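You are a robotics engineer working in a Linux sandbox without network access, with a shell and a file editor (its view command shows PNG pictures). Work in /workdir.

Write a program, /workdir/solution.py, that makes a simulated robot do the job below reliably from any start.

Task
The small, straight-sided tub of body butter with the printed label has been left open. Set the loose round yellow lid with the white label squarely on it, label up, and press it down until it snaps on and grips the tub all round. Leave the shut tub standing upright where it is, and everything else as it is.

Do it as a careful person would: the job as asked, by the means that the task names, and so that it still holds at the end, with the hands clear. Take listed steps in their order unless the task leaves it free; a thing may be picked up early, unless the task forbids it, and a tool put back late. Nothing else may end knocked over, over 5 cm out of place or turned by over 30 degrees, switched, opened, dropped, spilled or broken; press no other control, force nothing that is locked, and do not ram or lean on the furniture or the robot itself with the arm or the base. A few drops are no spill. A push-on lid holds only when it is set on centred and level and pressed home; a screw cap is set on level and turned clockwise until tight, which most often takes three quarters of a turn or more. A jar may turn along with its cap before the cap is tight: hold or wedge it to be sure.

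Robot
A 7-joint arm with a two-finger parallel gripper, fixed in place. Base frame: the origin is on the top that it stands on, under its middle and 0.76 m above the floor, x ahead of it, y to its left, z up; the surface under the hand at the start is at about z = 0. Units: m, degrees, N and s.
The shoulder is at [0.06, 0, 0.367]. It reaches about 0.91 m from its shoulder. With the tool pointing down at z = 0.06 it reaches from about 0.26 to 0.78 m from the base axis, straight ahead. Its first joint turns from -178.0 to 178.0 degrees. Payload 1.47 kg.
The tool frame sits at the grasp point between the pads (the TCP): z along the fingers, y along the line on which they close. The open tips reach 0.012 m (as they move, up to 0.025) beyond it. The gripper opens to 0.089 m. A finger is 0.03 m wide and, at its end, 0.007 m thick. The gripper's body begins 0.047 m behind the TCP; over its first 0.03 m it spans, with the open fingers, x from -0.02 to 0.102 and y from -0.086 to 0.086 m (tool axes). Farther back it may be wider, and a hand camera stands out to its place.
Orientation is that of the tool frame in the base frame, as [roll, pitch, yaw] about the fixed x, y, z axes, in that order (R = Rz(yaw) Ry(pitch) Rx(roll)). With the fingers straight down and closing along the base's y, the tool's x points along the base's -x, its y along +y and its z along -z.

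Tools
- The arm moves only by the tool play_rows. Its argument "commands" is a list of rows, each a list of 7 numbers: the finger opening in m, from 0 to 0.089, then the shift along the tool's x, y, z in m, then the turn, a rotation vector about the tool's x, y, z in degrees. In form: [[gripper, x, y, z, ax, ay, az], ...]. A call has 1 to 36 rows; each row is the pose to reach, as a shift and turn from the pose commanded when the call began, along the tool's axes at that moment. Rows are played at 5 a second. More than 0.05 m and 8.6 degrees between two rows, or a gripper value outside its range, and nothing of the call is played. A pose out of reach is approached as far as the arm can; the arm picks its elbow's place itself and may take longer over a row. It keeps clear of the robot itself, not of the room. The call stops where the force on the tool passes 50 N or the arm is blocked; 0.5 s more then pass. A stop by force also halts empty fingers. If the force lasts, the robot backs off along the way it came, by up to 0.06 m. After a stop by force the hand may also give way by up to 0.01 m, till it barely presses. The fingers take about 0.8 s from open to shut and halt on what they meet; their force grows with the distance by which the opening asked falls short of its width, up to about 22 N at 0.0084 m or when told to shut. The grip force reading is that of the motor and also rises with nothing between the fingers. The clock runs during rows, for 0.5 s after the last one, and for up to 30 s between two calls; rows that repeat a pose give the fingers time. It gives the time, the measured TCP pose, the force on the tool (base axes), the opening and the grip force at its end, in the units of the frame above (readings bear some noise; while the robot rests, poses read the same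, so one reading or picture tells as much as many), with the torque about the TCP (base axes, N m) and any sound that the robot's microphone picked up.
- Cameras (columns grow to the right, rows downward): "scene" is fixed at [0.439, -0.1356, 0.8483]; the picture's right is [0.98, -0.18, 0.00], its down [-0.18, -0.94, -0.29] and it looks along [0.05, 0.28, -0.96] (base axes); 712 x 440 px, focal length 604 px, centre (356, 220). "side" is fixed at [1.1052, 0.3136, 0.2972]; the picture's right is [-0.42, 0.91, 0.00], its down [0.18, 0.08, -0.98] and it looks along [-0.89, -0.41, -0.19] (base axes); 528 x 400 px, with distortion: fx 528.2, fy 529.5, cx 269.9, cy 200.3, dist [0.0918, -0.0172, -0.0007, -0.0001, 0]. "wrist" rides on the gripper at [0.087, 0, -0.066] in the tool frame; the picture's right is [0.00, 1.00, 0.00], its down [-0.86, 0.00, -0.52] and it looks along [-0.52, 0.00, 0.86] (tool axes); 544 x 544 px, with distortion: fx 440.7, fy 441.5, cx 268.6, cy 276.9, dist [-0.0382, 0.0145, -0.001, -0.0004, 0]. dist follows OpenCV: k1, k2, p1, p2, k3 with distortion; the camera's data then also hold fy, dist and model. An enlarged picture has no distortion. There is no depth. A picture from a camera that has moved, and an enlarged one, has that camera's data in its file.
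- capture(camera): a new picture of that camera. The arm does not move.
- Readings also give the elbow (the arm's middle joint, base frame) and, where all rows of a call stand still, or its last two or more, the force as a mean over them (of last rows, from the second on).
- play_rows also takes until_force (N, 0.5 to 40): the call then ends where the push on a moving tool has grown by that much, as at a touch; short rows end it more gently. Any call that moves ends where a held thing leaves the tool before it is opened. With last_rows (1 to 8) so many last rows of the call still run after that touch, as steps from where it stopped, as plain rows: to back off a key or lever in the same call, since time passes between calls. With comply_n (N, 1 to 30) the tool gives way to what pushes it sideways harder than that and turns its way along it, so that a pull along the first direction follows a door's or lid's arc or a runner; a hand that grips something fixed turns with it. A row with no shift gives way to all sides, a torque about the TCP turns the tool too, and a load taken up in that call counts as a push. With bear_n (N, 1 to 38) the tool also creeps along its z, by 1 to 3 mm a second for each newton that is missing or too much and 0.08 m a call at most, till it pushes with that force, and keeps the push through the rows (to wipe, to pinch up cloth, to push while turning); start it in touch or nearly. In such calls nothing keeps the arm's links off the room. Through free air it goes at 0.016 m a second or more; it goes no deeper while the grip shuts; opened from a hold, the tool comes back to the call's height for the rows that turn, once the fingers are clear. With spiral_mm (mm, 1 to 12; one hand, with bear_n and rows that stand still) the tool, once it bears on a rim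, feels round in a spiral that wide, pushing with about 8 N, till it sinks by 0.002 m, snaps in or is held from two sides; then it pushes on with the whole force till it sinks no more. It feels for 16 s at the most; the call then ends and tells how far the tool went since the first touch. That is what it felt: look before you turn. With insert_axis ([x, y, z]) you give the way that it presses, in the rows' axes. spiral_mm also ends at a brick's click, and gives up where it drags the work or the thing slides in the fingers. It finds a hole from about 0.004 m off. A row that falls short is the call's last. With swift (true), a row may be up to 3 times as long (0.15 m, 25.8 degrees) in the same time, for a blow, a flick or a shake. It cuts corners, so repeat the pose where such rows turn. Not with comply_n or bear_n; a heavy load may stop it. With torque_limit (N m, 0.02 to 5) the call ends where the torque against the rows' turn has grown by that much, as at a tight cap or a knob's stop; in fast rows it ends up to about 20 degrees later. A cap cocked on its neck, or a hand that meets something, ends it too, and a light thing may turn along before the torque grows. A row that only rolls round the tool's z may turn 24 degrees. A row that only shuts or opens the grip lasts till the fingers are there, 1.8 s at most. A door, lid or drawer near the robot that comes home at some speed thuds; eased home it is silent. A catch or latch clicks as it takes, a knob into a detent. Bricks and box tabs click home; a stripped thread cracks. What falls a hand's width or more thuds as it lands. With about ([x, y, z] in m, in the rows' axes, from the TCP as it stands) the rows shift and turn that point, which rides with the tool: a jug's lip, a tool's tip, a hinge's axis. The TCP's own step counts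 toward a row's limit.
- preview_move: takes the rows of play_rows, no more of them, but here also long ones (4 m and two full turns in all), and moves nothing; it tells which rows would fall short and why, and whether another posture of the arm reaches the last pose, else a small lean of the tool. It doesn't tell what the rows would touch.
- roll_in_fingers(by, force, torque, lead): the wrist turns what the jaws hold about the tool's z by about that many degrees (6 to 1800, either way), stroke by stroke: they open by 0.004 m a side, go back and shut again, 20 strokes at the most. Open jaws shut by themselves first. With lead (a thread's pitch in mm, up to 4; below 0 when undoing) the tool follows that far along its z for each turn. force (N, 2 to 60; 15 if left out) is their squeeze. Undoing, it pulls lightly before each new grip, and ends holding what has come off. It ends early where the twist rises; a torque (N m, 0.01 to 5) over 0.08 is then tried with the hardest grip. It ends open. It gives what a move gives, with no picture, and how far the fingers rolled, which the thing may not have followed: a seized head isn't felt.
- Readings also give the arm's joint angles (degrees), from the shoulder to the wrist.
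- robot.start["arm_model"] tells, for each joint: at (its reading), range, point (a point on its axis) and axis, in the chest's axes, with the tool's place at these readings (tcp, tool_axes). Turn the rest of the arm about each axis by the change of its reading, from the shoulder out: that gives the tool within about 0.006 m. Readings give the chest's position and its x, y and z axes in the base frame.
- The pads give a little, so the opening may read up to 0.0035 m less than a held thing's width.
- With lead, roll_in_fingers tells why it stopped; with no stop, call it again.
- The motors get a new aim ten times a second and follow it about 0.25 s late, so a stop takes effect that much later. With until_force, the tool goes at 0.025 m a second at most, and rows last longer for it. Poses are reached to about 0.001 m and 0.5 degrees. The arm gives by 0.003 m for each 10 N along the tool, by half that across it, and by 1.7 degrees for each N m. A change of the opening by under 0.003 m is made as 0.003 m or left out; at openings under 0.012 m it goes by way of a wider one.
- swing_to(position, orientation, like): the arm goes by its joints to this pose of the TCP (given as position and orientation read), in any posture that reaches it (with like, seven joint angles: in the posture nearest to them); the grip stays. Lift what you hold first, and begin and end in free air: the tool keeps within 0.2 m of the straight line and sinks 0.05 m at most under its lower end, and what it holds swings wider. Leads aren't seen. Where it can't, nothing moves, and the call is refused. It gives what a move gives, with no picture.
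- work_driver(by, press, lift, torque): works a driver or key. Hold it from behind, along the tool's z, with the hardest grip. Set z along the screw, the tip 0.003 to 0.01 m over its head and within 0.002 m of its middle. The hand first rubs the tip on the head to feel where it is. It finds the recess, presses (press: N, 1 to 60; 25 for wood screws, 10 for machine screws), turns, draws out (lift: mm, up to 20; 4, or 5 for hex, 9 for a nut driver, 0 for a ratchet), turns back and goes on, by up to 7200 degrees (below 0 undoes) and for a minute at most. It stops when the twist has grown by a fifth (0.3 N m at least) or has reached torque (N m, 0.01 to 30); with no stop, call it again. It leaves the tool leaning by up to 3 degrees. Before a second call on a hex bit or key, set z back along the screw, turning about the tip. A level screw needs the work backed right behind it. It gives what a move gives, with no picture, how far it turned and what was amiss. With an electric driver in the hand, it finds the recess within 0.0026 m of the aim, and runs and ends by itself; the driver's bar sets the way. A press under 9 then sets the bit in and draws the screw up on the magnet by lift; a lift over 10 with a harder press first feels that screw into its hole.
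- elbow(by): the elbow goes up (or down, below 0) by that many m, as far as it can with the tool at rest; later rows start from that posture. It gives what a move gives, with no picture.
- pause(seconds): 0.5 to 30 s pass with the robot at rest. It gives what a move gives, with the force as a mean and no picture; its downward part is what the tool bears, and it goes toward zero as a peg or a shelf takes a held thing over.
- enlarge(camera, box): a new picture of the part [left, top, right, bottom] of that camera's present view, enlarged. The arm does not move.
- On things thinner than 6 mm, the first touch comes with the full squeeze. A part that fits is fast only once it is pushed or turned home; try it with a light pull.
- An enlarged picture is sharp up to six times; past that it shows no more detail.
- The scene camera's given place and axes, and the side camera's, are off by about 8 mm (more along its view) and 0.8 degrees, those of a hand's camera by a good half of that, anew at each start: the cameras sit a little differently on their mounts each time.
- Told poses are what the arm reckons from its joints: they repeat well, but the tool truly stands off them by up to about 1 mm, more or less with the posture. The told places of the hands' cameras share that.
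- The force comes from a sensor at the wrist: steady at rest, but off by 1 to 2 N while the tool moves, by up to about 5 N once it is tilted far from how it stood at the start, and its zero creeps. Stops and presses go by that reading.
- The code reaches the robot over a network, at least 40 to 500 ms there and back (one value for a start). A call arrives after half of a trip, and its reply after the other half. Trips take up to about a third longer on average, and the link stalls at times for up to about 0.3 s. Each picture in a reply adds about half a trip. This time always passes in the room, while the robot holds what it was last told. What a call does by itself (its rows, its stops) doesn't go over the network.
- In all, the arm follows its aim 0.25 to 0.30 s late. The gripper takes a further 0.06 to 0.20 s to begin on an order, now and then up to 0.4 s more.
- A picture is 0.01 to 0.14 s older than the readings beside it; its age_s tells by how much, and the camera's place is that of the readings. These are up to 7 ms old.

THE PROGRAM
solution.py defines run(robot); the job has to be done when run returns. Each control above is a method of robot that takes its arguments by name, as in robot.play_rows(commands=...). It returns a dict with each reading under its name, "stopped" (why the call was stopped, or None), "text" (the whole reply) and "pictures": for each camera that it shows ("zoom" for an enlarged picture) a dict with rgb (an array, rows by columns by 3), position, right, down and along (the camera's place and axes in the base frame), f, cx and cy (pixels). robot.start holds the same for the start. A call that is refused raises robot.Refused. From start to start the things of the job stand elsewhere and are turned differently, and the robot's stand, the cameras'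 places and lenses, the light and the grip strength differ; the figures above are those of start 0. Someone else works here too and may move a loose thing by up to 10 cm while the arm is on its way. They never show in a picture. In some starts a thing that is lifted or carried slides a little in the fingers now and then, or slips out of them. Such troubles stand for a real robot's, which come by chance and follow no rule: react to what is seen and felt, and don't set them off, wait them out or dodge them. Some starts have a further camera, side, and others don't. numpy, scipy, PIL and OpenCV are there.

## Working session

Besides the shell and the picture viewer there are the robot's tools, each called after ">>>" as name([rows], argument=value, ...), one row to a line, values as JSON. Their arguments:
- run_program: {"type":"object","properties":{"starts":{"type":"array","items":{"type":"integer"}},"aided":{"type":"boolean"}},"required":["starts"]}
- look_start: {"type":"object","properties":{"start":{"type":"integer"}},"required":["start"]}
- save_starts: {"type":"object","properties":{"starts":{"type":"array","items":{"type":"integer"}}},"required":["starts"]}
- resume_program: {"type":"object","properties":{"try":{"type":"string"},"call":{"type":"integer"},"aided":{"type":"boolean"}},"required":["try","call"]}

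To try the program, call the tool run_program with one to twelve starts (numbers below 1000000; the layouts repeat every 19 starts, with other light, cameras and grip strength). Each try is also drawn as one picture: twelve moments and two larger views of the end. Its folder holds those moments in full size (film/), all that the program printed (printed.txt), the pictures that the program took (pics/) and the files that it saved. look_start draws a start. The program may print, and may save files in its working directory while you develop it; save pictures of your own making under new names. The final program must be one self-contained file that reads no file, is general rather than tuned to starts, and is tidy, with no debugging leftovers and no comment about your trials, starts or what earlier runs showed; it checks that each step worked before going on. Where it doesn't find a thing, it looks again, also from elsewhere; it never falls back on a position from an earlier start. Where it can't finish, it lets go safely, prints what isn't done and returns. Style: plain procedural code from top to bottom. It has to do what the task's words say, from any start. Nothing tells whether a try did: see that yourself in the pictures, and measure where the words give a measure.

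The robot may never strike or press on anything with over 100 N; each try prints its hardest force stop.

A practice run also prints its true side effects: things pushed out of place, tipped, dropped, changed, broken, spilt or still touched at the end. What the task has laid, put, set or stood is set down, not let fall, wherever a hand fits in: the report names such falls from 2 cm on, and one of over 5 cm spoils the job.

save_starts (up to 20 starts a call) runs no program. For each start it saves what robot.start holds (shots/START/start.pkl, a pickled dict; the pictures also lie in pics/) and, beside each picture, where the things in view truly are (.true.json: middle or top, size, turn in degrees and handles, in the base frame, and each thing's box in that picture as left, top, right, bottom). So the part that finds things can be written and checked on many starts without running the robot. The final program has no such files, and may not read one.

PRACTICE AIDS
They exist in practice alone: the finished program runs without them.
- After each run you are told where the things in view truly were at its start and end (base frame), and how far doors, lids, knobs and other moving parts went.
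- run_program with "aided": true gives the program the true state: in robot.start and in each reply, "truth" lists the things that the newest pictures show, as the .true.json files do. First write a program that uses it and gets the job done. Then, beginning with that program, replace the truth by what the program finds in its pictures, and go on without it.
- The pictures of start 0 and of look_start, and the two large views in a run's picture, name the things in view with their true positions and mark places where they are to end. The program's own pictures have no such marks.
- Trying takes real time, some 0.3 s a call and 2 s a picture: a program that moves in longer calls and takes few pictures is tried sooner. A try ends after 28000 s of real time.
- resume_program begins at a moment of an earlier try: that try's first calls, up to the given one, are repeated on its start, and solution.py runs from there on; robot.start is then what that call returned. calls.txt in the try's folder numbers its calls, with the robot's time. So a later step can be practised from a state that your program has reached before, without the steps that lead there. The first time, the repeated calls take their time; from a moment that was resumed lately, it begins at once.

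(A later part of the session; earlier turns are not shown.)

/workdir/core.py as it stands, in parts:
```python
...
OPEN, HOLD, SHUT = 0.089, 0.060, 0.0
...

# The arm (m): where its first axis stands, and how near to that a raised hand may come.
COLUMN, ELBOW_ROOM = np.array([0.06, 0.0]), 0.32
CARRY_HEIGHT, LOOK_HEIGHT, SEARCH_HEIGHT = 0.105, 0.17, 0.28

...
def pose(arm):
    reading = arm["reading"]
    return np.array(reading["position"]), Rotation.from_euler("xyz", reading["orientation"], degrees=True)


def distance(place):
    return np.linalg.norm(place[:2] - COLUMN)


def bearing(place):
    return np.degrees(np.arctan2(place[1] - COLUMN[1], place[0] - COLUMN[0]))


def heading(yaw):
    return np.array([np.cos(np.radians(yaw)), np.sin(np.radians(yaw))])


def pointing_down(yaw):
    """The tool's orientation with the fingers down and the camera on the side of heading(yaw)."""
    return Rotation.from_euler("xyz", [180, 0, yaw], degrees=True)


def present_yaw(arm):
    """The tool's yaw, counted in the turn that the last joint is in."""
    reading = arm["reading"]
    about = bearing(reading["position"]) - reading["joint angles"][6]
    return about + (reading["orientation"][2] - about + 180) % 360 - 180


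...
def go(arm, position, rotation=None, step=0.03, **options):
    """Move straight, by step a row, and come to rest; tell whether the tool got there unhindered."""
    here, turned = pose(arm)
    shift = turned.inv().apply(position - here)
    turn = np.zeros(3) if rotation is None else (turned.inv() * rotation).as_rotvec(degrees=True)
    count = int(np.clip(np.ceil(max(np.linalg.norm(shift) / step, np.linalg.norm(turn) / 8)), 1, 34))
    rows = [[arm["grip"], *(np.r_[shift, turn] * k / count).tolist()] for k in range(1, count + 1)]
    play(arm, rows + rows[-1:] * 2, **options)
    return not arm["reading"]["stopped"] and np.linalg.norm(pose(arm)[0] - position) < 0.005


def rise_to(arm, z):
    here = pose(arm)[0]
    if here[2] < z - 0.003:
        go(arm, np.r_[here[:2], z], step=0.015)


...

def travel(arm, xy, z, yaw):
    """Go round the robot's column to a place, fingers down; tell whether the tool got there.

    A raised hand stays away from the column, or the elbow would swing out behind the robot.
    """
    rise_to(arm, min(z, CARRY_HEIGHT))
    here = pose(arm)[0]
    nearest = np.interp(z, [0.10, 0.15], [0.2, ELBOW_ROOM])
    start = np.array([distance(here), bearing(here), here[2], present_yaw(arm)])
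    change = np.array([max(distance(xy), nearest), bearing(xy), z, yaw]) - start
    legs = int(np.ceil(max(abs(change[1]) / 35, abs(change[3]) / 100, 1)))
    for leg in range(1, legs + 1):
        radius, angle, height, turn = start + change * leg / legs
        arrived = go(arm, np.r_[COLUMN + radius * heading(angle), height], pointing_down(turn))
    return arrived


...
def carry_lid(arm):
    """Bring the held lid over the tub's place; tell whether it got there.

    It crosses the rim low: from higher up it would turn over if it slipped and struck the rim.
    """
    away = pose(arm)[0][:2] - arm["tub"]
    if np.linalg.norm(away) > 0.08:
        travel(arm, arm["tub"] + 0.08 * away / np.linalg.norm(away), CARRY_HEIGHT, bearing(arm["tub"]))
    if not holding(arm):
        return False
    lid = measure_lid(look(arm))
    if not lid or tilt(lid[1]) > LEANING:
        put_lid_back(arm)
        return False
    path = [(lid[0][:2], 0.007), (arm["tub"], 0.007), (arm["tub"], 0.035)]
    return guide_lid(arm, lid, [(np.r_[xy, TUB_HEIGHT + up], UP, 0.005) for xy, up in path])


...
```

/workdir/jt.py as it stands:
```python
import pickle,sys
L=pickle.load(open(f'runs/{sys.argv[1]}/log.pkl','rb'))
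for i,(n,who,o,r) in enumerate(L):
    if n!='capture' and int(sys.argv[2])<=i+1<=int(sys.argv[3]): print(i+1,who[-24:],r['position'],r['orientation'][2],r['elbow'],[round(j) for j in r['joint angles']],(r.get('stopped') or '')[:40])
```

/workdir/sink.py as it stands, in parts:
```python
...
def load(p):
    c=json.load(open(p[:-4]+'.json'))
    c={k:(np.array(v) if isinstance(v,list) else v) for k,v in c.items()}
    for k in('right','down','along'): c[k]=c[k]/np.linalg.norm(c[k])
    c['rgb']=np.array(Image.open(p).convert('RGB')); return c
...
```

```bash
cd /workdir && cat core.py devtail.py > solution.py; sed -n 20,75p runs/028_start3809/calls.txt | tr '\n' ';'
```

```text
20 32.9 s capture;21 33.2 s capture;22 35.6 s play_rows;23 35.8 s capture;24 39.8 s play_rows;25 42.9 s play_rows;26 43.1 s capture;27 45.0 s play_rows;28 48.0 s play_rows;29 48.9 s play_rows;30 49.1 s capture;31 51.5 s play_rows;32 60.3 s play_rows;33 61.9 s play_rows;34 62.1 s capture;35 64.0 s play_rows;36 67.7 s play_rows;37 70.3 s play_rows;38 72.2 s play_rows;39 72.4 s capture;40 72.8 s capture;41 75.1 s play_rows;42 76.8 s play_rows;43 78.7 s play_rows;44 85.5 s play_rows;45 87.9 s play_rows;46 90.2 s play_rows;47 91.9 s play_rows;48 92.1 s capture;49 92.4 s capture;50 94.9 s play_rows;51 95.2 s capture;52 99.4 s play_rows;53 102.5 s play_rows;54 102.7 s capture;55 104.5 s play_rows;56 107.0 s play_rows;57 110.6 s play_rows;58 110.8 s capture;59 113.2 s play_rows;60 117.7 s play_rows;61 120.4 s play_rows;62 120.7 s capture;63 121.1 s capture;64 123.7 s play_rows;65 125.2 s play_rows;66 127.8 s play_rows;67 128.0 s capture;68 130.7 s play_rows;69 134.4 s play_rows;70 137.1 s play_rows;71 141.1 s play_rows;72 141.3 s capture;73 142.9 s play_rows;74 145.0 s play_rows;75 147.0 s play_rows;
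```

>>> run_program(starts=[3809], aided=true)

```text
start 3809: the program ran to its end; ended at 116 s after 65 calls; force stops 0; side effects: none; picture: runs/043_start3809/film.png
truly, at the start (base frame, m): body butter middle [0.31, 0.071, 0.025], turned 98.0 degrees; sponge middle [0.424, -0.17, 0.013]; face cloth middle [0.603, -0.326, 0.003], its own corners [[0.777, -0.321, 0.007], [0.613, -0.16, 0.003], [0.445, -0.326, 0.004], [0.61, -0.487, 0.003]], 100% lying open; highlighter middle [0.288, -0.139, 0.008], turned -43.0 degrees; highlighter middle [0.266, -0.125, 0.008], turned -48.0 degrees; green highlighter cap middle [0.257, -0.172, 0.007], turned -43.0 degrees; highlighter middle [0.243, -0.11, 0.008], turned -53.0 degrees; pink highlighter cap middle [0.231, -0.155, 0.007], turned -48.0 degrees; small white dish middle [0.271, -0.323, 0.015], turned 135.0 degrees; yellow highlighter cap middle [0.207, -0.137, 0.007], turned -53.0 degrees; cotton bud box lid middle [0.41, -0.453, 0.018], turned 143.0 degrees; cotton bud box middle [0.41, -0.453, 0.009], turned 143.0 degrees; cotton bud middle [0.408, -0.454, 0.007], turned 143.0 degrees; cotton bud middle [0.405, -0.461, 0.007], turned 143.0 degrees; cotton bud middle [0.4, -0.465, 0.007], turned 143.0 degrees
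truly, at the end (base frame, m): body butter middle [0.308, 0.071, 0.025], turned 97.0 degrees; lid middle [0.308, 0.071, 0.048], turned 52.0 degrees; highlighter middle [0.243, -0.11, 0.008], turned -53.0 degrees; highlighter middle [0.266, -0.125, 0.008], turned -48.0 degrees; highlighter middle [0.288, -0.139, 0.008], turned -43.0 degrees; sponge middle [0.424, -0.17, 0.013]; yellow highlighter cap middle [0.207, -0.137, 0.007], turned -53.0 degrees; pink highlighter cap middle [0.231, -0.155, 0.007], turned -48.0 degrees; green highlighter cap middle [0.257, -0.172, 0.007], turned -43.0 degrees; white earphone case lid middle [0.124, -0.194, 0.021], turned to -0.0 degrees (shut 0.0, open 115.0); white earphone case middle [0.124, -0.194, 0.007], turned 160.0 degrees
truly, parts that move: white earphone case lid turns from 0 (shut) to 115 (open) degrees: -0 at the start, -0 to -0 on the way, -0 at the end
At a light pull the lid bears 1.8 N.
Done: the lid is snapped onto the tub.
```

```bash
cd /workdir && python jt.py 043_start3809 19 34; cat > solution.py <<'E'
def run(robot):
    print('\n'.join(l for l in robot.start['text'].split('\n') if not l.startswith(('chest','ft_','grasp'))))
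E
```

```text
19 find_lid>travel>go [0.2531, 0.256, 0.1706] 53.1 [0.1151, -0.048, 0.6559] [-77, 18, 126, 158, -24, 35, 17] 
22 d>straddle_lid>travel>go [0.2334, 0.2334, 0.0898] 98.3 [0.069, 0.0789, 0.654] [-63, -7, 124, 164, 26, 13, -63] 
24 pick_lid>straddle_lid>go [0.2328, 0.2335, 0.0344] 98.3 [0.0679, 0.1669, 0.613] [-85, -25, 154, 154, 75, 11, -102] 
25 pick_lid>straddle_lid>go [0.234, 0.2339, 0.0183] 98.6 [0.0619, 0.1891, 0.5969] [-84, -30, 154, 151, 84, 13, -109] 
27 pick_lid>set_grip [0.234, 0.2339, 0.0188] 98.6 [0.062, 0.188, 0.5981] [-84, -30, 153, 152, 84, 13, -109] 
28 pick_lid>rise_to>go [0.2343, 0.2341, 0.1048] 98.6 [0.051, 0.0671, 0.657] [-31, -8, 91, 164, 27, 18, -64] 
29 carry_lid>travel>go [0.2762, 0.1443, 0.1048] 16.3 [0.0559, 0.047, 0.6608] [-16, -9, 57, 170, 27, 16, -1] 
31 carry_lid>guide_lid>go [0.2765, 0.144, 0.0964] 16.3 [0.077, 0.043, 0.6609] [-21, -5, 60, 170, 20, 13, 4] stopped in row 4: the arm was blocked (a
32 carry_lid>guide_lid>go [0.3096, 0.0711, 0.0748] 16.3 [0.1412, -0.01, 0.653] [-29, 6, 36, 169, -32, 7, 22] 
33 carry_lid>guide_lid>go [0.3097, 0.0716, 0.1025] 16.3 [0.0779, 0.0341, 0.6619] [-26, -7, 48, 170, 20, 15, -14] 
```

>>> resume_program(try="028_start3809", call=29)

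```text
start 3809: the program ran to its end; ended at 49 s after 0 calls; force stops 0; side effects: body butter/cap is still touched; picture: runs/044_start3809/film.png
truly, at the start (base frame, m): body butter middle [0.31, 0.071, 0.025], turned 98.0 degrees; sponge middle [0.424, -0.17, 0.013]; face cloth middle [0.603, -0.326, 0.003], its own corners [[0.777, -0.321, 0.007], [0.613, -0.16, 0.003], [0.445, -0.326, 0.004], [0.61, -0.487, 0.003]], 100% lying open; highlighter middle [0.288, -0.139, 0.008], turned -43.0 degrees; highlighter middle [0.266, -0.125, 0.008], turned -48.0 degrees; green highlighter cap middle [0.257, -0.172, 0.007], turned -43.0 degrees; highlighter middle [0.243, -0.11, 0.008], turned -53.0 degrees; pink highlighter cap middle [0.231, -0.155, 0.007], turned -48.0 degrees; small white dish middle [0.271, -0.323, 0.015], turned 135.0 degrees; yellow highlighter cap middle [0.207, -0.137, 0.007], turned -53.0 degrees; cotton bud box lid middle [0.41, -0.453, 0.018], turned 143.0 degrees; cotton bud box middle [0.41, -0.453, 0.009], turned 143.0 degrees; cotton bud middle [0.408, -0.454, 0.007], turned 143.0 degrees; cotton bud middle [0.405, -0.461, 0.007], turned 143.0 degrees; cotton bud middle [0.4, -0.465, 0.007], turned 143.0 degrees
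truly, at the end (base frame, m): body butter middle [0.31, 0.071, 0.025], turned 98.0 degrees; lid middle [0.235, 0.231, 0.09], turned 133.0 degrees; highlighter middle [0.243, -0.11, 0.008], turned -53.0 degrees; crusted cream lip oil cap middle [-0.123, 0.181, 0.008], turned -54.0 degrees; highlighter middle [0.266, -0.125, 0.008], turned -48.0 degrees; crusted white lip tint cap middle [-0.138, 0.193, 0.006], turned -53.0 degrees; highlighter middle [0.288, -0.139, 0.008], turned -43.0 degrees; yellow highlighter cap middle [0.207, -0.137, 0.007], turned -53.0 degrees; long red black-cap lip gloss cap middle [-0.158, 0.207, 0.008], turned -52.0 degrees; short pink black-cap lip gloss cap middle [-0.156, 0.23, 0.008], turned -52.0 degrees; crusted cream lip oil middle [-0.142, 0.167, 0.008], turned -54.0 degrees; pink highlighter cap middle [0.231, -0.155, 0.007], turned -48.0 degrees; crusted white lip tint middle [-0.159, 0.178, 0.006], turned -53.0 degrees; green highlighter cap middle [0.257, -0.172, 0.007], turned -43.0 degrees; short pink black-cap lip gloss middle [-0.175, 0.215, 0.008], turned -52.0 degrees; long red black-cap lip gloss middle [-0.177, 0.192, 0.008], turned -52.0 degrees
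truly, parts that move: white earphone case lid turns from 0 (shut) to 115 (open) degrees: -0 at the start, -0 to -0 on the way, -0 at the end
time: 48.9
position: [0.2345, 0.2317, 0.1044]
orientation: [180.0, 0.0, 97.0]
force: [0.0, 0.2, 0.0]
opening: 0.0713
joint angles: [-29.1, -34.2, 96.4, 159.5, 67.5, 37.2, -90.8]
elbow: [-0.063, 0.1279, 0.6061]
out of reach, approached as far as the arm can: row 1 (row 1: the arm would meet the robot's body; short by 0.007 m and 6.0 degrees)
joints allow a turn about the tool's z of: [60.0, 0.0]
```

>>> resume_program(try="028_start3809", call=33)

```text
start 3809: the program ran to its end; ended at 62 s after 0 calls; force stops 0; side effects: body butter/cap is still touched; picture: runs/045_start3809/film.png
truly, at the start (base frame, m): body butter middle [0.31, 0.071, 0.025], turned 98.0 degrees; sponge middle [0.424, -0.17, 0.013]; face cloth middle [0.603, -0.326, 0.003], its own corners [[0.777, -0.321, 0.007], [0.613, -0.16, 0.003], [0.445, -0.326, 0.004], [0.61, -0.487, 0.003]], 100% lying open; highlighter middle [0.288, -0.139, 0.008], turned -43.0 degrees; highlighter middle [0.266, -0.125, 0.008], turned -48.0 degrees; green highlighter cap middle [0.257, -0.172, 0.007], turned -43.0 degrees; highlighter middle [0.243, -0.11, 0.008], turned -53.0 degrees; pink highlighter cap middle [0.231, -0.155, 0.007], turned -48.0 degrees; small white dish middle [0.271, -0.323, 0.015], turned 135.0 degrees; yellow highlighter cap middle [0.207, -0.137, 0.007], turned -53.0 degrees; cotton bud box lid middle [0.41, -0.453, 0.018], turned 143.0 degrees; cotton bud box middle [0.41, -0.453, 0.009], turned 143.0 degrees; cotton bud middle [0.408, -0.454, 0.007], turned 143.0 degrees; cotton bud middle [0.405, -0.461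, 0.007], turned 143.0 degrees; cotton bud middle [0.4, -0.465, 0.007], turned 143.0 degrees
truly, at the end (base frame, m): body butter middle [0.31, 0.071, 0.025], turned 98.0 degrees; lid middle [0.311, 0.072, 0.067], turned 133.0 degrees; highlighter middle [0.243, -0.11, 0.008], turned -53.0 degrees; highlighter middle [0.266, -0.125, 0.008], turned -48.0 degrees; highlighter middle [0.288, -0.139, 0.008], turned -43.0 degrees; yellow highlighter cap middle [0.207, -0.137, 0.007], turned -53.0 degrees; pink highlighter cap middle [0.231, -0.155, 0.007], turned -48.0 degrees; green highlighter cap middle [0.257, -0.172, 0.007], turned -43.0 degrees; sponge middle [0.424, -0.17, 0.013]; white earphone case lid middle [0.124, -0.194, 0.021], turned to -0.0 degrees (shut 0.0, open 115.0); small white dish middle [0.271, -0.323, 0.015], turned 135.0 degrees; crusted cream lip oil cap middle [-0.123, 0.181, 0.008], turned -54.0 degrees
truly, parts that move: white earphone case lid turns from 0 (shut) to 115 (open) degrees: -0 at the start, -0 to -0 on the way, -0 at the end
time: 61.9
position: [0.3108, 0.0722, 0.0813]
orientation: [180.0, 0.0, 96.9]
force: [0.1, -0.1, -0.2]
opening: 0.0713
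joint angles: [-110.0, -3.9, 132.3, 169.7, 20.8, 8.1, -95.1]
elbow: [0.115, 0.0389, 0.6571]
joints allow a turn about the tool's z of: [10.0, -90.0]
stops so far: 1
stopped in row 3: the arm was blocked (arm near the robot's body); the commanded pose is now the measured one
```

```bash
cd /workdir && cat > exp11.py <<'E'

# ---- experiment: retry of a move that fell short
def _st(arm,tag):
    r=arm['reading']
    print(tag,r['time'],r['position'],r['orientation'],np.round(r['joint angles']).astype(int).tolist(),r['elbow'],(r['stopped'] or '')[:70],[l[40:130] for l in r['text'].split('\n') if 'short' in l])
def run(robot):
    arm={"robot":robot,"reading":robot.start,"grip":HOLD,"camera error":np.zeros(6),"lid":None,"tub":None,"bad yaws":[]}
    here=pose(arm)[0]
    if here[1]>0.2: target,rot,step=np.array([0.276,0.144,0.105]),pointing_down(16),0.03
    else: target,rot,step=np.r_[here[:2],0.104],None,0.005
    for k in range(4):
        if k>=PLAIN:
            arm['reading']=robot.elbow(by=0.2); _st(arm,'elbow')
        ok=go(arm,target,rot,step); _st(arm,'go %s'%ok)
        if ok: break
E
(cat core.py; echo PLAIN=2; cat exp11.py) > solution.py
```

```text
(no output)
```

>>> resume_program(try="028_start3809", call=29)

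```text
start 3809: the program ran to its end; ended at 55 s after 6 calls; force stops 0; side effects: body butter/cap is still touched; picture: runs/046_start3809/film.png
truly, at the start (base frame, m): body butter middle [0.31, 0.071, 0.025], turned 98.0 degrees; sponge middle [0.424, -0.17, 0.013]; face cloth middle [0.603, -0.326, 0.003], its own corners [[0.777, -0.321, 0.007], [0.613, -0.16, 0.003], [0.445, -0.326, 0.004], [0.61, -0.487, 0.003]], 100% lying open; highlighter middle [0.288, -0.139, 0.008], turned -43.0 degrees; highlighter middle [0.266, -0.125, 0.008], turned -48.0 degrees; green highlighter cap middle [0.257, -0.172, 0.007], turned -43.0 degrees; highlighter middle [0.243, -0.11, 0.008], turned -53.0 degrees; pink highlighter cap middle [0.231, -0.155, 0.007], turned -48.0 degrees; small white dish middle [0.271, -0.323, 0.015], turned 135.0 degrees; yellow highlighter cap middle [0.207, -0.137, 0.007], turned -53.0 degrees; cotton bud box lid middle [0.41, -0.453, 0.018], turned 143.0 degrees; cotton bud box middle [0.41, -0.453, 0.009], turned 143.0 degrees; cotton bud middle [0.408, -0.454, 0.007], turned 143.0 degrees; cotton bud middle [0.405, -0.461, 0.007], turned 143.0 degrees; cotton bud middle [0.4, -0.465, 0.007], turned 143.0 degrees
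truly, at the end (base frame, m): body butter middle [0.31, 0.071, 0.025], turned 98.0 degrees; lid middle [0.234, 0.231, 0.09], turned 133.0 degrees; highlighter middle [0.243, -0.11, 0.008], turned -53.0 degrees; crusted cream lip oil cap middle [-0.123, 0.181, 0.008], turned -54.0 degrees; highlighter middle [0.266, -0.125, 0.008], turned -48.0 degrees; crusted white lip tint cap middle [-0.138, 0.193, 0.006], turned -53.0 degrees; highlighter middle [0.288, -0.139, 0.008], turned -43.0 degrees; yellow highlighter cap middle [0.207, -0.137, 0.007], turned -53.0 degrees; long red black-cap lip gloss cap middle [-0.158, 0.207, 0.008], turned -52.0 degrees; short pink black-cap lip gloss cap middle [-0.156, 0.23, 0.008], turned -52.0 degrees; crusted cream lip oil middle [-0.142, 0.167, 0.008], turned -54.0 degrees; pink highlighter cap middle [0.231, -0.155, 0.007], turned -48.0 degrees; crusted white lip tint middle [-0.159, 0.178, 0.006], turned -53.0 degrees; green highlighter cap middle [0.257, -0.172, 0.007], turned -43.0 degrees; short pink black-cap lip gloss middle [-0.175, 0.215, 0.008], turned -52.0 degrees; long red black-cap lip gloss middle [-0.177, 0.192, 0.008], turned -52.0 degrees
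go False 49.8 [0.2344, 0.2318, 0.1044] [180.0, 0.0, 97.0] [-29, -34, 96, 160, 67, 37, -91] [-0.063, 0.1279, 0.6061]  ["rm can: row 1 (row 1: the arm would meet the robot's body; short by 0.009 m and 7.0 degree"]
go False 50.7 [0.2344, 0.2318, 0.1044] [180.0, 0.0, 97.0] [-29, -34, 96, 160, 67, 37, -91] [-0.063, 0.1279, 0.6061]  ["rm can: row 1 (row 1: the arm would meet the robot's body; short by 0.009 m and 7.0 degree"]
elbow 51.7 [0.2344, 0.2318, 0.1044] [180.0, 0.0, 97.0] [-29, -34, 96, 160, 67, 37, -91] [-0.063, 0.1279, 0.6061]  []
go False 52.6 [0.2344, 0.2318, 0.1044] [180.0, 0.0, 97.0] [-29, -34, 96, 160, 67, 37, -91] [-0.063, 0.1279, 0.6061]  ["rm can: row 1 (row 1: the arm would meet the robot's body; short by 0.009 m and 7.0 degree"]
elbow 53.6 [0.2344, 0.2318, 0.1044] [180.0, 0.0, 97.0] [-29, -34, 96, 160, 67, 37, -91] [-0.063, 0.1279, 0.6061]  []
go False 54.5 [0.2344, 0.2318, 0.1044] [180.0, 0.0, 97.0] [-29, -34, 96, 160, 67, 37, -91] [-0.063, 0.1279, 0.6061]  ["rm can: row 1 (row 1: the arm would meet the robot's body; short by 0.009 m and 7.0 degree"]
```

>>> resume_program(try="028_start3809", call=33)

```text
start 3809: the program ran to its end; ended at 64 s after 1 calls; force stops 0; side effects: body butter/cap is still touched; picture: runs/047_start3809/film.png
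truly, at the start (base frame, m): body butter middle [0.31, 0.071, 0.025], turned 98.0 degrees; sponge middle [0.424, -0.17, 0.013]; face cloth middle [0.603, -0.326, 0.003], its own corners [[0.777, -0.321, 0.007], [0.613, -0.16, 0.003], [0.445, -0.326, 0.004], [0.61, -0.487, 0.003]], 100% lying open; highlighter middle [0.288, -0.139, 0.008], turned -43.0 degrees; highlighter middle [0.266, -0.125, 0.008], turned -48.0 degrees; green highlighter cap middle [0.257, -0.172, 0.007], turned -43.0 degrees; highlighter middle [0.243, -0.11, 0.008], turned -53.0 degrees; pink highlighter cap middle [0.231, -0.155, 0.007], turned -48.0 degrees; small white dish middle [0.271, -0.323, 0.015], turned 135.0 degrees; yellow highlighter cap middle [0.207, -0.137, 0.007], turned -53.0 degrees; cotton bud box lid middle [0.41, -0.453, 0.018], turned 143.0 degrees; cotton bud box middle [0.41, -0.453, 0.009], turned 143.0 degrees; cotton bud middle [0.408, -0.454, 0.007], turned 143.0 degrees; cotton bud middle [0.405, -0.461, 0.007], turned 143.0 degrees; cotton bud middle [0.4, -0.465, 0.007], turned 143.0 degrees
truly, at the end (base frame, m): body butter middle [0.31, 0.071, 0.025], turned 98.0 degrees; lid middle [0.31, 0.072, 0.089], turned 133.0 degrees; highlighter middle [0.243, -0.11, 0.008], turned -53.0 degrees; highlighter middle [0.266, -0.125, 0.008], turned -48.0 degrees; highlighter middle [0.288, -0.139, 0.008], turned -43.0 degrees; yellow highlighter cap middle [0.207, -0.137, 0.007], turned -53.0 degrees; pink highlighter cap middle [0.231, -0.155, 0.007], turned -48.0 degrees; green highlighter cap middle [0.257, -0.172, 0.007], turned -43.0 degrees; sponge middle [0.424, -0.17, 0.013]; white earphone case lid middle [0.124, -0.194, 0.021], turned to -0.0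 degrees (shut 0.0, open 115.0); small white dish middle [0.271, -0.323, 0.015], turned 135.0 degrees; crusted cream lip oil cap middle [-0.123, 0.181, 0.008], turned -54.0 degrees
truly, parts that move: white earphone case lid turns from 0 (shut) to 115 (open) degrees: -0 at the start, -0 to -0 on the way, -0 at the end
go True 64.3 [0.3104, 0.0726, 0.1042] [180.0, 0.0, 97.0] [-121, 7, 131, 170, -21, 15, -66] [0.0917, -0.0229, 0.662]  []
```

```bash
cd /workdir && cp core.py core_v6.py && python - <<'E'
s=open('core.py').read()
def rep(a,b):
    global s
    assert s.count(a)==1,a
    s=s.replace(a,b)
rep('''    """Move straight, by step a row, and come to rest; tell whether the tool got there unhindered."""
    here, turned = pose(arm)
    shift = turned.inv().apply(position - here)
    turn = np.zeros(3) if rotation is None else (turned.inv() * rotation).as_rotvec(degrees=True)
    count = int(np.clip(np.ceil(max(np.linalg.norm(shift) / step, np.linalg.norm(turn) / 8)), 1, 34))
    rows = [[arm["grip"], *(np.r_[shift, turn] * k / count).tolist()] for k in range(1, count + 1)]
    play(arm, rows + rows[-1:] * 2, **options)
    return not arm["reading"]["stopped"] and np.linalg.norm(pose(arm)[0] - position) < 0.005
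''','''    """Move straight, by step a row, and come to rest; tell whether the tool got there unhindered.

    Where the arm halts by itself to keep clear of its own body, the move is taken up again.
    """
    for _ in range(3):
        here, turned = pose(arm)
        shift = turned.inv().apply(position - here)
        turn = np.zeros(3) if rotation is None else (turned.inv() * rotation).as_rotvec(degrees=True)
        count = int(np.clip(np.ceil(max(np.linalg.norm(shift) / step, np.linalg.norm(turn) / 8)), 1, 34))
        rows = [[arm["grip"], *(np.r_[shift, turn] * k / count).tolist()] for k in range(1, count + 1)]
        play(arm, rows + rows[-1:] * 2, **options)
        if "near the robot's body" not in (arm["reading"]["stopped"] or ""):
            break
    return not arm["reading"]["stopped"] and np.linalg.norm(pose(arm)[0] - position) < 0.005
''')
rep('''def travel(arm, xy, z, yaw):
    """Go round the robot's column to a place, fingers down; tell whether the tool got there.

    A raised hand stays away from the column, or the elbow would swing out behind the robot.
    """
    rise_to(arm, min(z, CARRY_HEIGHT))
    here = pose(arm)[0]
    nearest = np.interp(z, [0.10, 0.15], [0.2, ELBOW_ROOM])
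    start = np.array([distance(here), bearing(here), here[2], present_yaw(arm)])
    change = np.array([max(distance(xy), nearest), bearing(xy), z, yaw]) - start
    legs = int(np.ceil(max(abs(change[1]) / 35, abs(change[3]) / 100, 1)))
    for leg in range(1, legs + 1):
        radius, angle, height, turn = start + change * leg / legs
        arrived = go(arm, np.r_[COLUMN + radius * heading(angle), height], pointing_down(turn))
    return arrived
''','''def go_round(arm, xy, z, yaw):
    """Go round the robot's column to a place, fingers down; tell whether the tool got there."""
    rise_to(arm, min(z, CARRY_HEIGHT))
    here = pose(arm)[0]
    start = np.array([distance(here), bearing(here), here[2], present_yaw(arm)])
    change = np.array([distance(xy), bearing(xy), z, yaw]) - start
    legs = int(np.ceil(max(abs(change[1]) / 35, abs(change[3]) / 100, 1)))
    for leg in range(1, legs + 1):
        radius, angle, height, turn = start + change * leg / legs
        arrived = go(arm, np.r_[COLUMN + radius * heading(angle), height], pointing_down(turn))
    return arrived


def travel(arm, xy, z, yaw):
    """Bring the hand to a place, fingers down; tell whether it got there.

    A raised hand stays away from the column, or the elbow would swing out behind the robot. An arm
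    that is too cramped for the move is stretched out first.
    """
    xy = kept_out(xy, np.interp(z, [0.10, 0.15], [0.2, ELBOW_ROOM]))
    if go_round(arm, xy, z, yaw):
        return True
    here = pose(arm)[0]
    if arm["reading"]["stopped"] or distance(here) > STRETCHED:
        return False
    go(arm, np.r_[kept_out(here, STRETCHED), max(here[2], CARRY_HEIGHT)])
    arm["reading"] = arm["robot"].elbow(by=0.2)
    return go_round(arm, xy, z, yaw)
''')
rep('''def pointing_down(yaw):''','''def kept_out(place, least):
    """The place (x, y), moved out from the column if it is nearer to it than least."""
    return COLUMN + max(distance(place), least) * heading(bearing(place))


def pointing_down(yaw):''')
rep('''# The arm (m): where its first axis stands, and how near to that a raised hand may come.
COLUMN, ELBOW_ROOM = np.array([0.06, 0.0]), 0.32
''','''# The arm (m): where its first axis stands, how near to that a raised hand may come, and how far
# from it the arm moves freely.
COLUMN, ELBOW_ROOM, STRETCHED = np.array([0.06, 0.0]), 0.32, 0.38
''')
rep('''        travel(arm, arm["tub"] + 0.08 * away / np.linalg.norm(away), CARRY_HEIGHT, bearing(arm["tub"]))
''','''        beside = kept_out(arm["tub"] + 0.08 * away / np.linalg.norm(away), ELBOW_ROOM)
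        travel(arm, beside, CARRY_HEIGHT, bearing(arm["tub"]))
''')
open('core.py','w').write(s)
E
cat > exp12.py <<'E'

# ---- experiment: travel from a cramped posture
def run(robot):
    arm={"robot":robot,"reading":robot.start,"grip":HOLD,"camera error":np.zeros(6),"lid":None,"tub":None,"bad yaws":[]}
    global play
    _play=play
    def play(arm,rows,**o):
        _play(arm,rows,**o); r=arm['reading']
        print(r['time'],r['position'],r['orientation'][2],np.round(r['joint angles']).astype(int).tolist(),r['elbow'],(r['stopped'] or '')[:70],[l[40:130] for l in r['text'].split('\n') if 'short' in l])
    print(travel(arm,np.array([0.276,0.144]),0.105,16))
E
cat core.py exp12.py > solution.py
```

```text
(no output)
```

>>> resume_program(try="028_start3809", call=29)

```text
start 3809: the program ran to its end; ended at 57 s after 4 calls; force stops 0; side effects: body butter/cap is still touched; picture: runs/048_start3809/film.png
truly, at the start (base frame, m): body butter middle [0.31, 0.071, 0.025], turned 98.0 degrees; sponge middle [0.424, -0.17, 0.013]; face cloth middle [0.603, -0.326, 0.003], its own corners [[0.777, -0.321, 0.007], [0.613, -0.16, 0.003], [0.445, -0.326, 0.004], [0.61, -0.487, 0.003]], 100% lying open; highlighter middle [0.288, -0.139, 0.008], turned -43.0 degrees; highlighter middle [0.266, -0.125, 0.008], turned -48.0 degrees; green highlighter cap middle [0.257, -0.172, 0.007], turned -43.0 degrees; highlighter middle [0.243, -0.11, 0.008], turned -53.0 degrees; pink highlighter cap middle [0.231, -0.155, 0.007], turned -48.0 degrees; small white dish middle [0.271, -0.323, 0.015], turned 135.0 degrees; yellow highlighter cap middle [0.207, -0.137, 0.007], turned -53.0 degrees; cotton bud box lid middle [0.41, -0.453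, 0.018], turned 143.0 degrees; cotton bud box middle [0.41, -0.453, 0.009], turned 143.0 degrees; cotton bud middle [0.408, -0.454, 0.007], turned 143.0 degrees; cotton bud middle [0.405, -0.461, 0.007], turned 143.0 degrees; cotton bud middle [0.4, -0.465, 0.007], turned 143.0 degrees
truly, at the end (base frame, m): body butter middle [0.31, 0.071, 0.025], turned 98.0 degrees; lid middle [0.275, 0.144, 0.09], turned 52.0 degrees; highlighter middle [0.243, -0.11, 0.008], turned -53.0 degrees; highlighter middle [0.266, -0.125, 0.008], turned -48.0 degrees; highlighter middle [0.288, -0.139, 0.008], turned -43.0 degrees; yellow highlighter cap middle [0.207, -0.137, 0.007], turned -53.0 degrees; pink highlighter cap middle [0.231, -0.155, 0.007], turned -48.0 degrees; green highlighter cap middle [0.257, -0.172, 0.007], turned -43.0 degrees; sponge middle [0.424, -0.17, 0.013]; white earphone case lid middle [0.124, -0.194, 0.021], turned to -0.0 degrees (shut 0.0, open 115.0); crusted cream lip oil cap middle [-0.123, 0.181, 0.008], turned -54.0 degrees; crusted white lip tint cap middle [-0.138, 0.193, 0.006], turned -53.0 degrees; crusted cream lip oil middle [-0.142, 0.167, 0.008], turned -54.0 degrees; long red black-cap lip gloss cap middle [-0.158, 0.207, 0.008], turned -52.0 degrees; short pink black-cap lip gloss cap middle [-0.156, 0.23, 0.008], turned -52.0 degrees; crusted white lip tint middle [-0.159, 0.178, 0.006], turned -53.0 degrees
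truly, parts that move: white earphone case lid turns from 0 (shut) to 115 (open) degrees: -0 at the start, -0 to -0 on the way, -0 at the end
49.8 [0.2344, 0.2318, 0.1044] 97.0 [-29, -34, 96, 160, 67, 37, -91] [-0.063, 0.1279, 0.6061]  ["rm can: row 1 (row 1: the arm would meet the robot's body; short by 0.009 m and 7.0 degree"]
51.5 [0.2886, 0.3036, 0.1057] 97.0 [-50, -40, 109, 142, 63, 43, -88] [-0.0311, 0.1859, 0.581]  []
56.8 [0.2759, 0.1441, 0.1049] 16.0 [-109, 7, 137, 171, -20, 15, 31] [0.094, -0.0112, 0.6629]  []
True
```

```bash
cd /workdir && cat core.py devtail.py > solution.py && cat > odd.py <<'E'
import sys,glob,pickle
for d in sorted(glob.glob('runs/%s*'%sys.argv[1])):
    L=pickle.load(open(d+'/log.pkl','rb'))
    print(d[5:],len(L))
    for k,(n,w,o,r) in enumerate(L,1):
        s=r.get('stopped') or ''
        sh=[l for l in r['text'].split('\n') if 'short' in l]
        if (s and 'changed by as much' not in s) or sh or (n=='elbow' and k>1):
            print('   ',k,w[-40:],r['position'],s[:65],sh[0][48:125] if sh else '')
E
```

```text
(no output)
```

>>> run_program(starts=[5004,5006,5012,5023,5025,5031,5042,5044,5063])

```text
start 5004: the program ran to its end; ended at 107 s after 62 calls; force stops 0; side effects: none; picture: runs/049_start5004/film.png
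truly, at the start (base frame, m): body butter middle [0.291, 0.074, 0.025], turned -58.0 degrees; lid middle [0.233, 0.233, 0.005], turned 135.0 degrees; highlighter middle [0.243, -0.11, 0.008], turned -53.0 degrees; highlighter middle [0.266, -0.125, 0.008], turned -48.0 degrees; highlighter middle [0.288, -0.139, 0.008], turned -43.0 degrees; sponge middle [0.424, -0.17, 0.013]
truly, at the end (base frame, m): body butter middle [0.289, 0.074, 0.025], turned -58.0 degrees; lid middle [0.289, 0.074, 0.049], turned 54.0 degrees; highlighter middle [0.243, -0.11, 0.008], turned -53.0 degrees; highlighter middle [0.266, -0.125, 0.008], turned -48.0 degrees; highlighter middle [0.288, -0.139, 0.008], turned -43.0 degrees; sponge middle [0.424, -0.17, 0.013]; yellow highlighter cap middle [0.207, -0.137, 0.007], turned -53.0 degrees; pink highlighter cap middle [0.231, -0.155, 0.007], turned -48.0 degrees; green highlighter cap middle [0.257, -0.172, 0.007], turned -43.0 degrees; white earphone case lid middle [0.124, -0.194, 0.021], turned to -0.0 degrees (shut 0.0, open 115.0); white earphone case middle [0.124, -0.194, 0.007], turned 160.0 degrees
truly, parts that move: white earphone case lid turns from 0 (shut) to 115 (open) degrees: -0 at the start, -0 to -0 on the way, -0 at the end
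At a light pull the lid bears 1.9 N.
Done: the lid is snapped onto the tub.

start 5006: the program ran to its end; ended at 123 s after 65 calls; force stops 0; side effects: none; picture: runs/049_start5006/film.png
truly, at the start (base frame, m): body butter middle [0.31, 0.071, 0.025], turned 98.0 degrees; sponge middle [0.424, -0.17, 0.013]; highlighter middle [0.288, -0.139, 0.008], turned -43.0 degrees; highlighter middle [0.266, -0.125, 0.008], turned -48.0 degrees; highlighter middle [0.243, -0.11, 0.008], turned -53.0 degrees; green highlighter cap middle [0.257, -0.172, 0.007], turned -43.0 degrees; face cloth middle [0.603, -0.326, 0.003], its own corners [[0.777, -0.321, 0.007], [0.613, -0.16, 0.003], [0.445, -0.326, 0.004], [0.61, -0.487, 0.003]], 100% lying open; pink highlighter cap middle [0.231, -0.155, 0.007], turned -48.0 degrees; yellow highlighter cap middle [0.207, -0.137, 0.007], turned -53.0 degrees; small white dish middle [0.271, -0.323, 0.015], turned 135.0 degrees; cotton bud box lid middle [0.41, -0.453, 0.018], turned 143.0 degrees; cotton bud box middle [0.41, -0.453, 0.009], turned 143.0 degrees; white earphone case lid middle [0.124, -0.194, 0.021], turned to -0.0 degrees (shut 0.0, open 115.0); white earphone case middle [0.124, -0.194, 0.007], turned 160.0 degrees; lid middle [0.262, -0.502, 0.128], turned 150.0 degrees
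truly, at the end (base frame, m): body butter middle [0.307, 0.07, 0.025], turned 98.0 degrees; lid middle [0.307, 0.07, 0.048], turned 50.0 degrees; highlighter middle [0.243, -0.11, 0.008], turned -53.0 degrees; highlighter middle [0.266, -0.125, 0.008], turned -48.0 degrees; highlighter middle [0.288, -0.139, 0.008], turned -43.0 degrees; sponge middle [0.424, -0.17, 0.013]; yellow highlighter cap middle [0.207, -0.137, 0.007], turned -53.0 degrees; pink highlighter cap middle [0.231, -0.155, 0.007], turned -48.0 degrees; green highlighter cap middle [0.257, -0.172, 0.007], turned -43.0 degrees; white earphone case lid middle [0.124, -0.194, 0.021], turned to -0.0 degrees (shut 0.0, open 115.0); white earphone case middle [0.124, -0.194, 0.007], turned 160.0 degrees
truly, parts that move: white earphone case lid turns from 0 (shut) to 115 (open) degrees: -0 at the start, -0 to -0 on the way, -0 at the end
At a light pull the lid bears 2.0 N.
Done: the lid is snapped onto the tub.

start 5012: the program ran to its end; ended at 122 s after 64 calls; force stops 0; side effects: none; picture: runs/049_start5012/film.png
truly, at the start (base frame, m): body butter middle [0.396, 0.042, 0.025], turned -122.0 degrees; lid middle [0.233, 0.163, 0.005], turned 135.0 degrees; highlighter middle [0.243, -0.181, 0.008], turned -53.0 degrees; highlighter middle [0.266, -0.195, 0.008], turned -48.0 degrees; highlighter middle [0.288, -0.21, 0.008], turned -43.0 degrees; sponge middle [0.424, -0.24, 0.013]; yellow highlighter cap middle [0.207, -0.208, 0.007], turned -53.0 degrees; pink highlighter cap middle [0.231, -0.226, 0.007], turned -48.0 degrees; green highlighter cap middle [0.257, -0.243, 0.007], turned -43.0 degrees
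truly, at the end (base frame, m): body butter middle [0.393, 0.043, 0.025], turned -123.0 degrees; lid middle [0.393, 0.043, 0.048], turned 41.0 degrees; highlighter middle [0.243, -0.181, 0.008], turned -53.0 degrees; highlighter middle [0.266, -0.195, 0.008], turned -48.0 degrees; highlighter middle [0.288, -0.21, 0.008], turned -43.0 degrees; sponge middle [0.424, -0.24, 0.013]; yellow highlighter cap middle [0.207, -0.208, 0.007], turned -53.0 degrees; pink highlighter cap middle [0.231, -0.226, 0.007], turned -48.0 degrees; green highlighter cap middle [0.257, -0.243, 0.007], turned -43.0 degrees; white earphone case lid middle [0.124, -0.265, 0.021], turned to -0.0 degrees (shut 0.0, open 115.0); white earphone case middle [0.124, -0.265, 0.007], turned 160.0 degrees
truly, parts that move: white earphone case lid turns from 0 (shut) to 115 (open) degrees: -0 at the start, -0 to -0 on the way, -0 at the end
At a light pull the lid bears 1.7 N.
Done: the lid is snapped onto the tub.

start 5023: the program ran to its end; ended at 182 s after 108 calls; force stops 0; side effects: none; picture: runs/049_start5023/film.png
truly, at the start (base frame, m): body butter middle [0.291, 0.074, 0.025], turned -58.0 degrees; lid middle [0.233, 0.233, 0.005], turned 135.0 degrees; highlighter middle [0.243, -0.11, 0.008], turned -53.0 degrees; highlighter middle [0.266, -0.125, 0.008], turned -48.0 degrees; highlighter middle [0.288, -0.139, 0.008], turned -43.0 degrees; sponge middle [0.424, -0.17, 0.013]; yellow highlighter cap middle [0.207, -0.137, 0.007], turned -53.0 degrees; pink highlighter cap middle [0.231, -0.155, 0.007], turned -48.0 degrees
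truly, at the end (base frame, m): body butter middle [0.287, 0.075, 0.025], turned -59.0 degrees; lid middle [0.287, 0.075, 0.048], turned 74.0 degrees; highlighter middle [0.243, -0.11, 0.008], turned -53.0 degrees; highlighter middle [0.266, -0.125, 0.008], turned -48.0 degrees; highlighter middle [0.288, -0.139, 0.008], turned -43.0 degrees; sponge middle [0.424, -0.17, 0.013]; yellow highlighter cap middle [0.207, -0.137, 0.007], turned -53.0 degrees; pink highlighter cap middle [0.231, -0.155, 0.007], turned -48.0 degrees; green highlighter cap middle [0.257, -0.172, 0.007], turned -43.0 degrees; white earphone case lid middle [0.124, -0.194, 0.021], turned to -0.0 degrees (shut 0.0, open 115.0); white earphone case middle [0.124, -0.194, 0.007], turned 160.0 degrees
truly, parts that move: white earphone case lid turns from 0 (shut) to 115 (open) degrees: -0 at the start, -0 to -0 on the way, -0 at the end
At a light pull the lid bears 1.7 N.
Done: the lid is snapped onto the tub.

start 5025: the program ran to its end; ended at 106 s after 65 calls; force stops 0; side effects: none; picture: runs/049_start5025/film.png
truly, at the start (base frame, m): body butter middle [0.31, 0.071, 0.025], turned 98.0 degrees; sponge middle [0.424, -0.17, 0.013]; highlighter middle [0.288, -0.139, 0.008], turned -43.0 degrees; highlighter middle [0.266, -0.125, 0.008], turned -48.0 degrees; green highlighter cap middle [0.257, -0.172, 0.007], turned -43.0 degrees; highlighter middle [0.243, -0.11, 0.008], turned -53.0 degrees; pink highlighter cap middle [0.231, -0.155, 0.007], turned -48.0 degrees; small white dish middle [0.271, -0.323, 0.015], turned 135.0 degrees; yellow highlighter cap middle [0.207, -0.137, 0.007], turned -53.0 degrees; face cloth middle [0.603, -0.326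, 0.003], its own corners [[0.777, -0.321, 0.007], [0.613, -0.16, 0.003], [0.445, -0.326, 0.004], [0.61, -0.487, 0.003]], 100% lying open; cotton bud box lid middle [0.41, -0.453, 0.018], turned 143.0 degrees; lid middle [0.262, -0.502, 0.128], turned 150.0 degrees; white earphone case lid middle [0.124, -0.194, 0.021], turned to -0.0 degrees (shut 0.0, open 115.0); cotton bud box middle [0.41, -0.453, 0.009], turned 143.0 degrees; white earphone case middle [0.124, -0.194, 0.007], turned 160.0 degrees; glue bottle middle [0.084, -0.35, 0.125], turned 155.0 degrees
truly, at the end (base frame, m): body butter middle [0.308, 0.07, 0.025], turned 98.0 degrees; lid middle [0.308, 0.07, 0.048], turned 97.0 degrees; highlighter middle [0.243, -0.11, 0.008], turned -53.0 degrees; highlighter middle [0.266, -0.125, 0.008], turned -48.0 degrees; highlighter middle [0.288, -0.139, 0.008], turned -43.0 degrees; sponge middle [0.424, -0.17, 0.013]; yellow highlighter cap middle [0.207, -0.137, 0.007], turned -53.0 degrees; pink highlighter cap middle [0.231, -0.155, 0.007], turned -48.0 degrees; green highlighter cap middle [0.257, -0.172, 0.007], turned -43.0 degrees; white earphone case lid middle [0.124, -0.194, 0.021], turned to -0.0 degrees (shut 0.0, open 115.0); white earphone case middle [0.124, -0.194, 0.007], turned 160.0 degrees
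truly, parts that move: white earphone case lid turns from 0 (shut) to 115 (open) degrees: -0 at the start, -0 to -0 on the way, -0 at the end
At a light pull the lid bears 1.6 N.
Done: the lid is snapped onto the tub.

start 5031: the program ran to its end; ended at 111 s after 65 calls; force stops 0; side effects: none; picture: runs/049_start5031/film.png
truly, at the start (base frame, m): body butter middle [0.396, 0.042, 0.025], turned -122.0 degrees; sponge middle [0.424, -0.24, 0.013]; highlighter middle [0.288, -0.21, 0.008], turned -43.0 degrees; highlighter middle [0.266, -0.195, 0.008], turned -48.0 degrees; highlighter middle [0.243, -0.181, 0.008], turned -53.0 degrees; green highlighter cap middle [0.257, -0.243, 0.007], turned -43.0 degrees; pink highlighter cap middle [0.231, -0.226, 0.007], turned -48.0 degrees; yellow highlighter cap middle [0.207, -0.208, 0.007], turned -53.0 degrees
truly, at the end (base frame, m): body butter middle [0.393, 0.042, 0.025], turned -121.0 degrees; lid middle [0.393, 0.042, 0.048], turned 84.0 degrees; highlighter middle [0.243, -0.181, 0.008], turned -53.0 degrees; highlighter middle [0.266, -0.195, 0.008], turned -48.0 degrees; highlighter middle [0.288, -0.21, 0.008], turned -43.0 degrees; sponge middle [0.424, -0.24, 0.013]; yellow highlighter cap middle [0.207, -0.208, 0.007], turned -53.0 degrees; pink highlighter cap middle [0.231, -0.226, 0.007], turned -48.0 degrees; green highlighter cap middle [0.257, -0.243, 0.007], turned -43.0 degrees; white earphone case lid middle [0.124, -0.265, 0.021], turned to -0.0 degrees (shut 0.0, open 115.0); white earphone case middle [0.124, -0.265, 0.007], turned 160.0 degrees
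truly, parts that move: white earphone case lid turns from 0 (shut) to 115 (open) degrees: -0 at the start, -0 to -0 on the way, -0 at the end
At a light pull the lid bears 1.8 N.
Done: the lid is snapped onto the tub.

start 5042: the program ran to its end; ended at 124 s after 63 calls; force stops 0; side effects: none; picture: runs/049_start5042/film.png
truly, at the start (base frame, m): body butter middle [0.291, 0.074, 0.025], turned -58.0 degrees; sponge middle [0.424, -0.17, 0.013]; highlighter middle [0.288, -0.139, 0.008], turned -43.0 degrees; highlighter middle [0.266, -0.125, 0.008], turned -48.0 degrees; highlighter middle [0.243, -0.11, 0.008], turned -53.0 degrees; green highlighter cap middle [0.257, -0.172, 0.007], turned -43.0 degrees; pink highlighter cap middle [0.231, -0.155, 0.007], turned -48.0 degrees; yellow highlighter cap middle [0.207, -0.137, 0.007], turned -53.0 degrees; face cloth middle [0.603, -0.326, 0.003], its own corners [[0.777, -0.321, 0.007], [0.613, -0.16, 0.003], [0.445, -0.326, 0.004], [0.61, -0.487, 0.003]], 100% lying open; small white dish middle [0.238, -0.356, 0.015], turned 135.0 degrees; white earphone case lid middle [0.124, -0.194, 0.021], turned to -0.0 degrees (shut 0.0, open 115.0); white earphone case middle [0.124, -0.194, 0.007], turned 160.0 degrees
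truly, at the end (base frame, m): body butter middle [0.289, 0.074, 0.025], turned -59.0 degrees; lid middle [0.289, 0.074, 0.048], turned 70.0 degrees; highlighter middle [0.243, -0.11, 0.008], turned -53.0 degrees; highlighter middle [0.266, -0.125, 0.008], turned -48.0 degrees; highlighter middle [0.288, -0.139, 0.008], turned -43.0 degrees; sponge middle [0.424, -0.17, 0.013]; yellow highlighter cap middle [0.207, -0.137, 0.007], turned -53.0 degrees; pink highlighter cap middle [0.231, -0.155, 0.007], turned -48.0 degrees; green highlighter cap middle [0.257, -0.172, 0.007], turned -43.0 degrees; white earphone case lid middle [0.124, -0.194, 0.021], turned to -0.0 degrees (shut 0.0, open 115.0); white earphone case middle [0.124, -0.194, 0.007], turned 160.0 degrees
truly, parts that move: white earphone case lid turns from 0 (shut) to 115 (open) degrees: -0 at the start, -0 to -0 on the way, -0 at the end
At a light pull the lid bears 2.0 N.
Done: the lid is snapped onto the tub.

start 5044: the program ran to its end; ended at 103 s after 64 calls; force stops 0; side effects: none; picture: runs/049_start5044/film.png
truly, at the start (base frame, m): body butter middle [0.31, 0.071, 0.025], turned 98.0 degrees; lid middle [0.233, 0.233, 0.005], turned 135.0 degrees
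truly, at the end (base frame, m): body butter middle [0.308, 0.071, 0.025], turned 97.0 degrees; lid middle [0.308, 0.071, 0.048], turned 68.0 degrees; highlighter middle [0.243, -0.11, 0.008], turned -53.0 degrees; highlighter middle [0.266, -0.125, 0.008], turned -48.0 degrees; highlighter middle [0.288, -0.139, 0.008], turned -43.0 degrees; sponge middle [0.424, -0.17, 0.013]; yellow highlighter cap middle [0.207, -0.137, 0.007], turned -53.0 degrees; pink highlighter cap middle [0.231, -0.155, 0.007], turned -48.0 degrees; green highlighter cap middle [0.257, -0.172, 0.007], turned -43.0 degrees; white earphone case lid middle [0.124, -0.194, 0.021], turned to -0.0 degrees (shut 0.0, open 115.0); white earphone case middle [0.124, -0.194, 0.007], turned 160.0 degrees
truly, parts that move: white earphone case lid turns from 0 (shut) to 115 (open) degrees: -0 at the start, -0 to -0 on the way, -0 at the end
At a light pull the lid bears 1.8 N.
Done: the lid is snapped onto the tub.

start 5063: the program ran to its end; ended at 112 s after 62 calls; force stops 0; side effects: none; picture: runs/049_start5063/film.png
truly, at the start (base frame, m): body butter middle [0.31, 0.071, 0.025], turned 98.0 degrees; lid middle [0.233, 0.233, 0.005], turned 135.0 degrees
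truly, at the end (base frame, m): body butter middle [0.307, 0.07, 0.025], turned 97.0 degrees; lid middle [0.307, 0.07, 0.048], turned 52.0 degrees; highlighter middle [0.243, -0.11, 0.008], turned -53.0 degrees; highlighter middle [0.266, -0.125, 0.008], turned -48.0 degrees; highlighter middle [0.288, -0.139, 0.008], turned -43.0 degrees; sponge middle [0.424, -0.17, 0.013]; yellow highlighter cap middle [0.207, -0.137, 0.007], turned -53.0 degrees; pink highlighter cap middle [0.231, -0.155, 0.007], turned -48.0 degrees; green highlighter cap middle [0.257, -0.172, 0.007], turned -43.0 degrees; white earphone case lid middle [0.124, -0.194, 0.021], turned to -0.0 degrees (shut 0.0, open 115.0); white earphone case middle [0.124, -0.194, 0.007], turned 160.0 degrees
truly, parts that move: white earphone case lid turns from 0 (shut) to 115 (open) degrees: -0 at the start, -0 to -0 on the way, -0 at the end
At a light pull the lid bears 1.6 N.
Done: the lid is snapped onto the tub.
```

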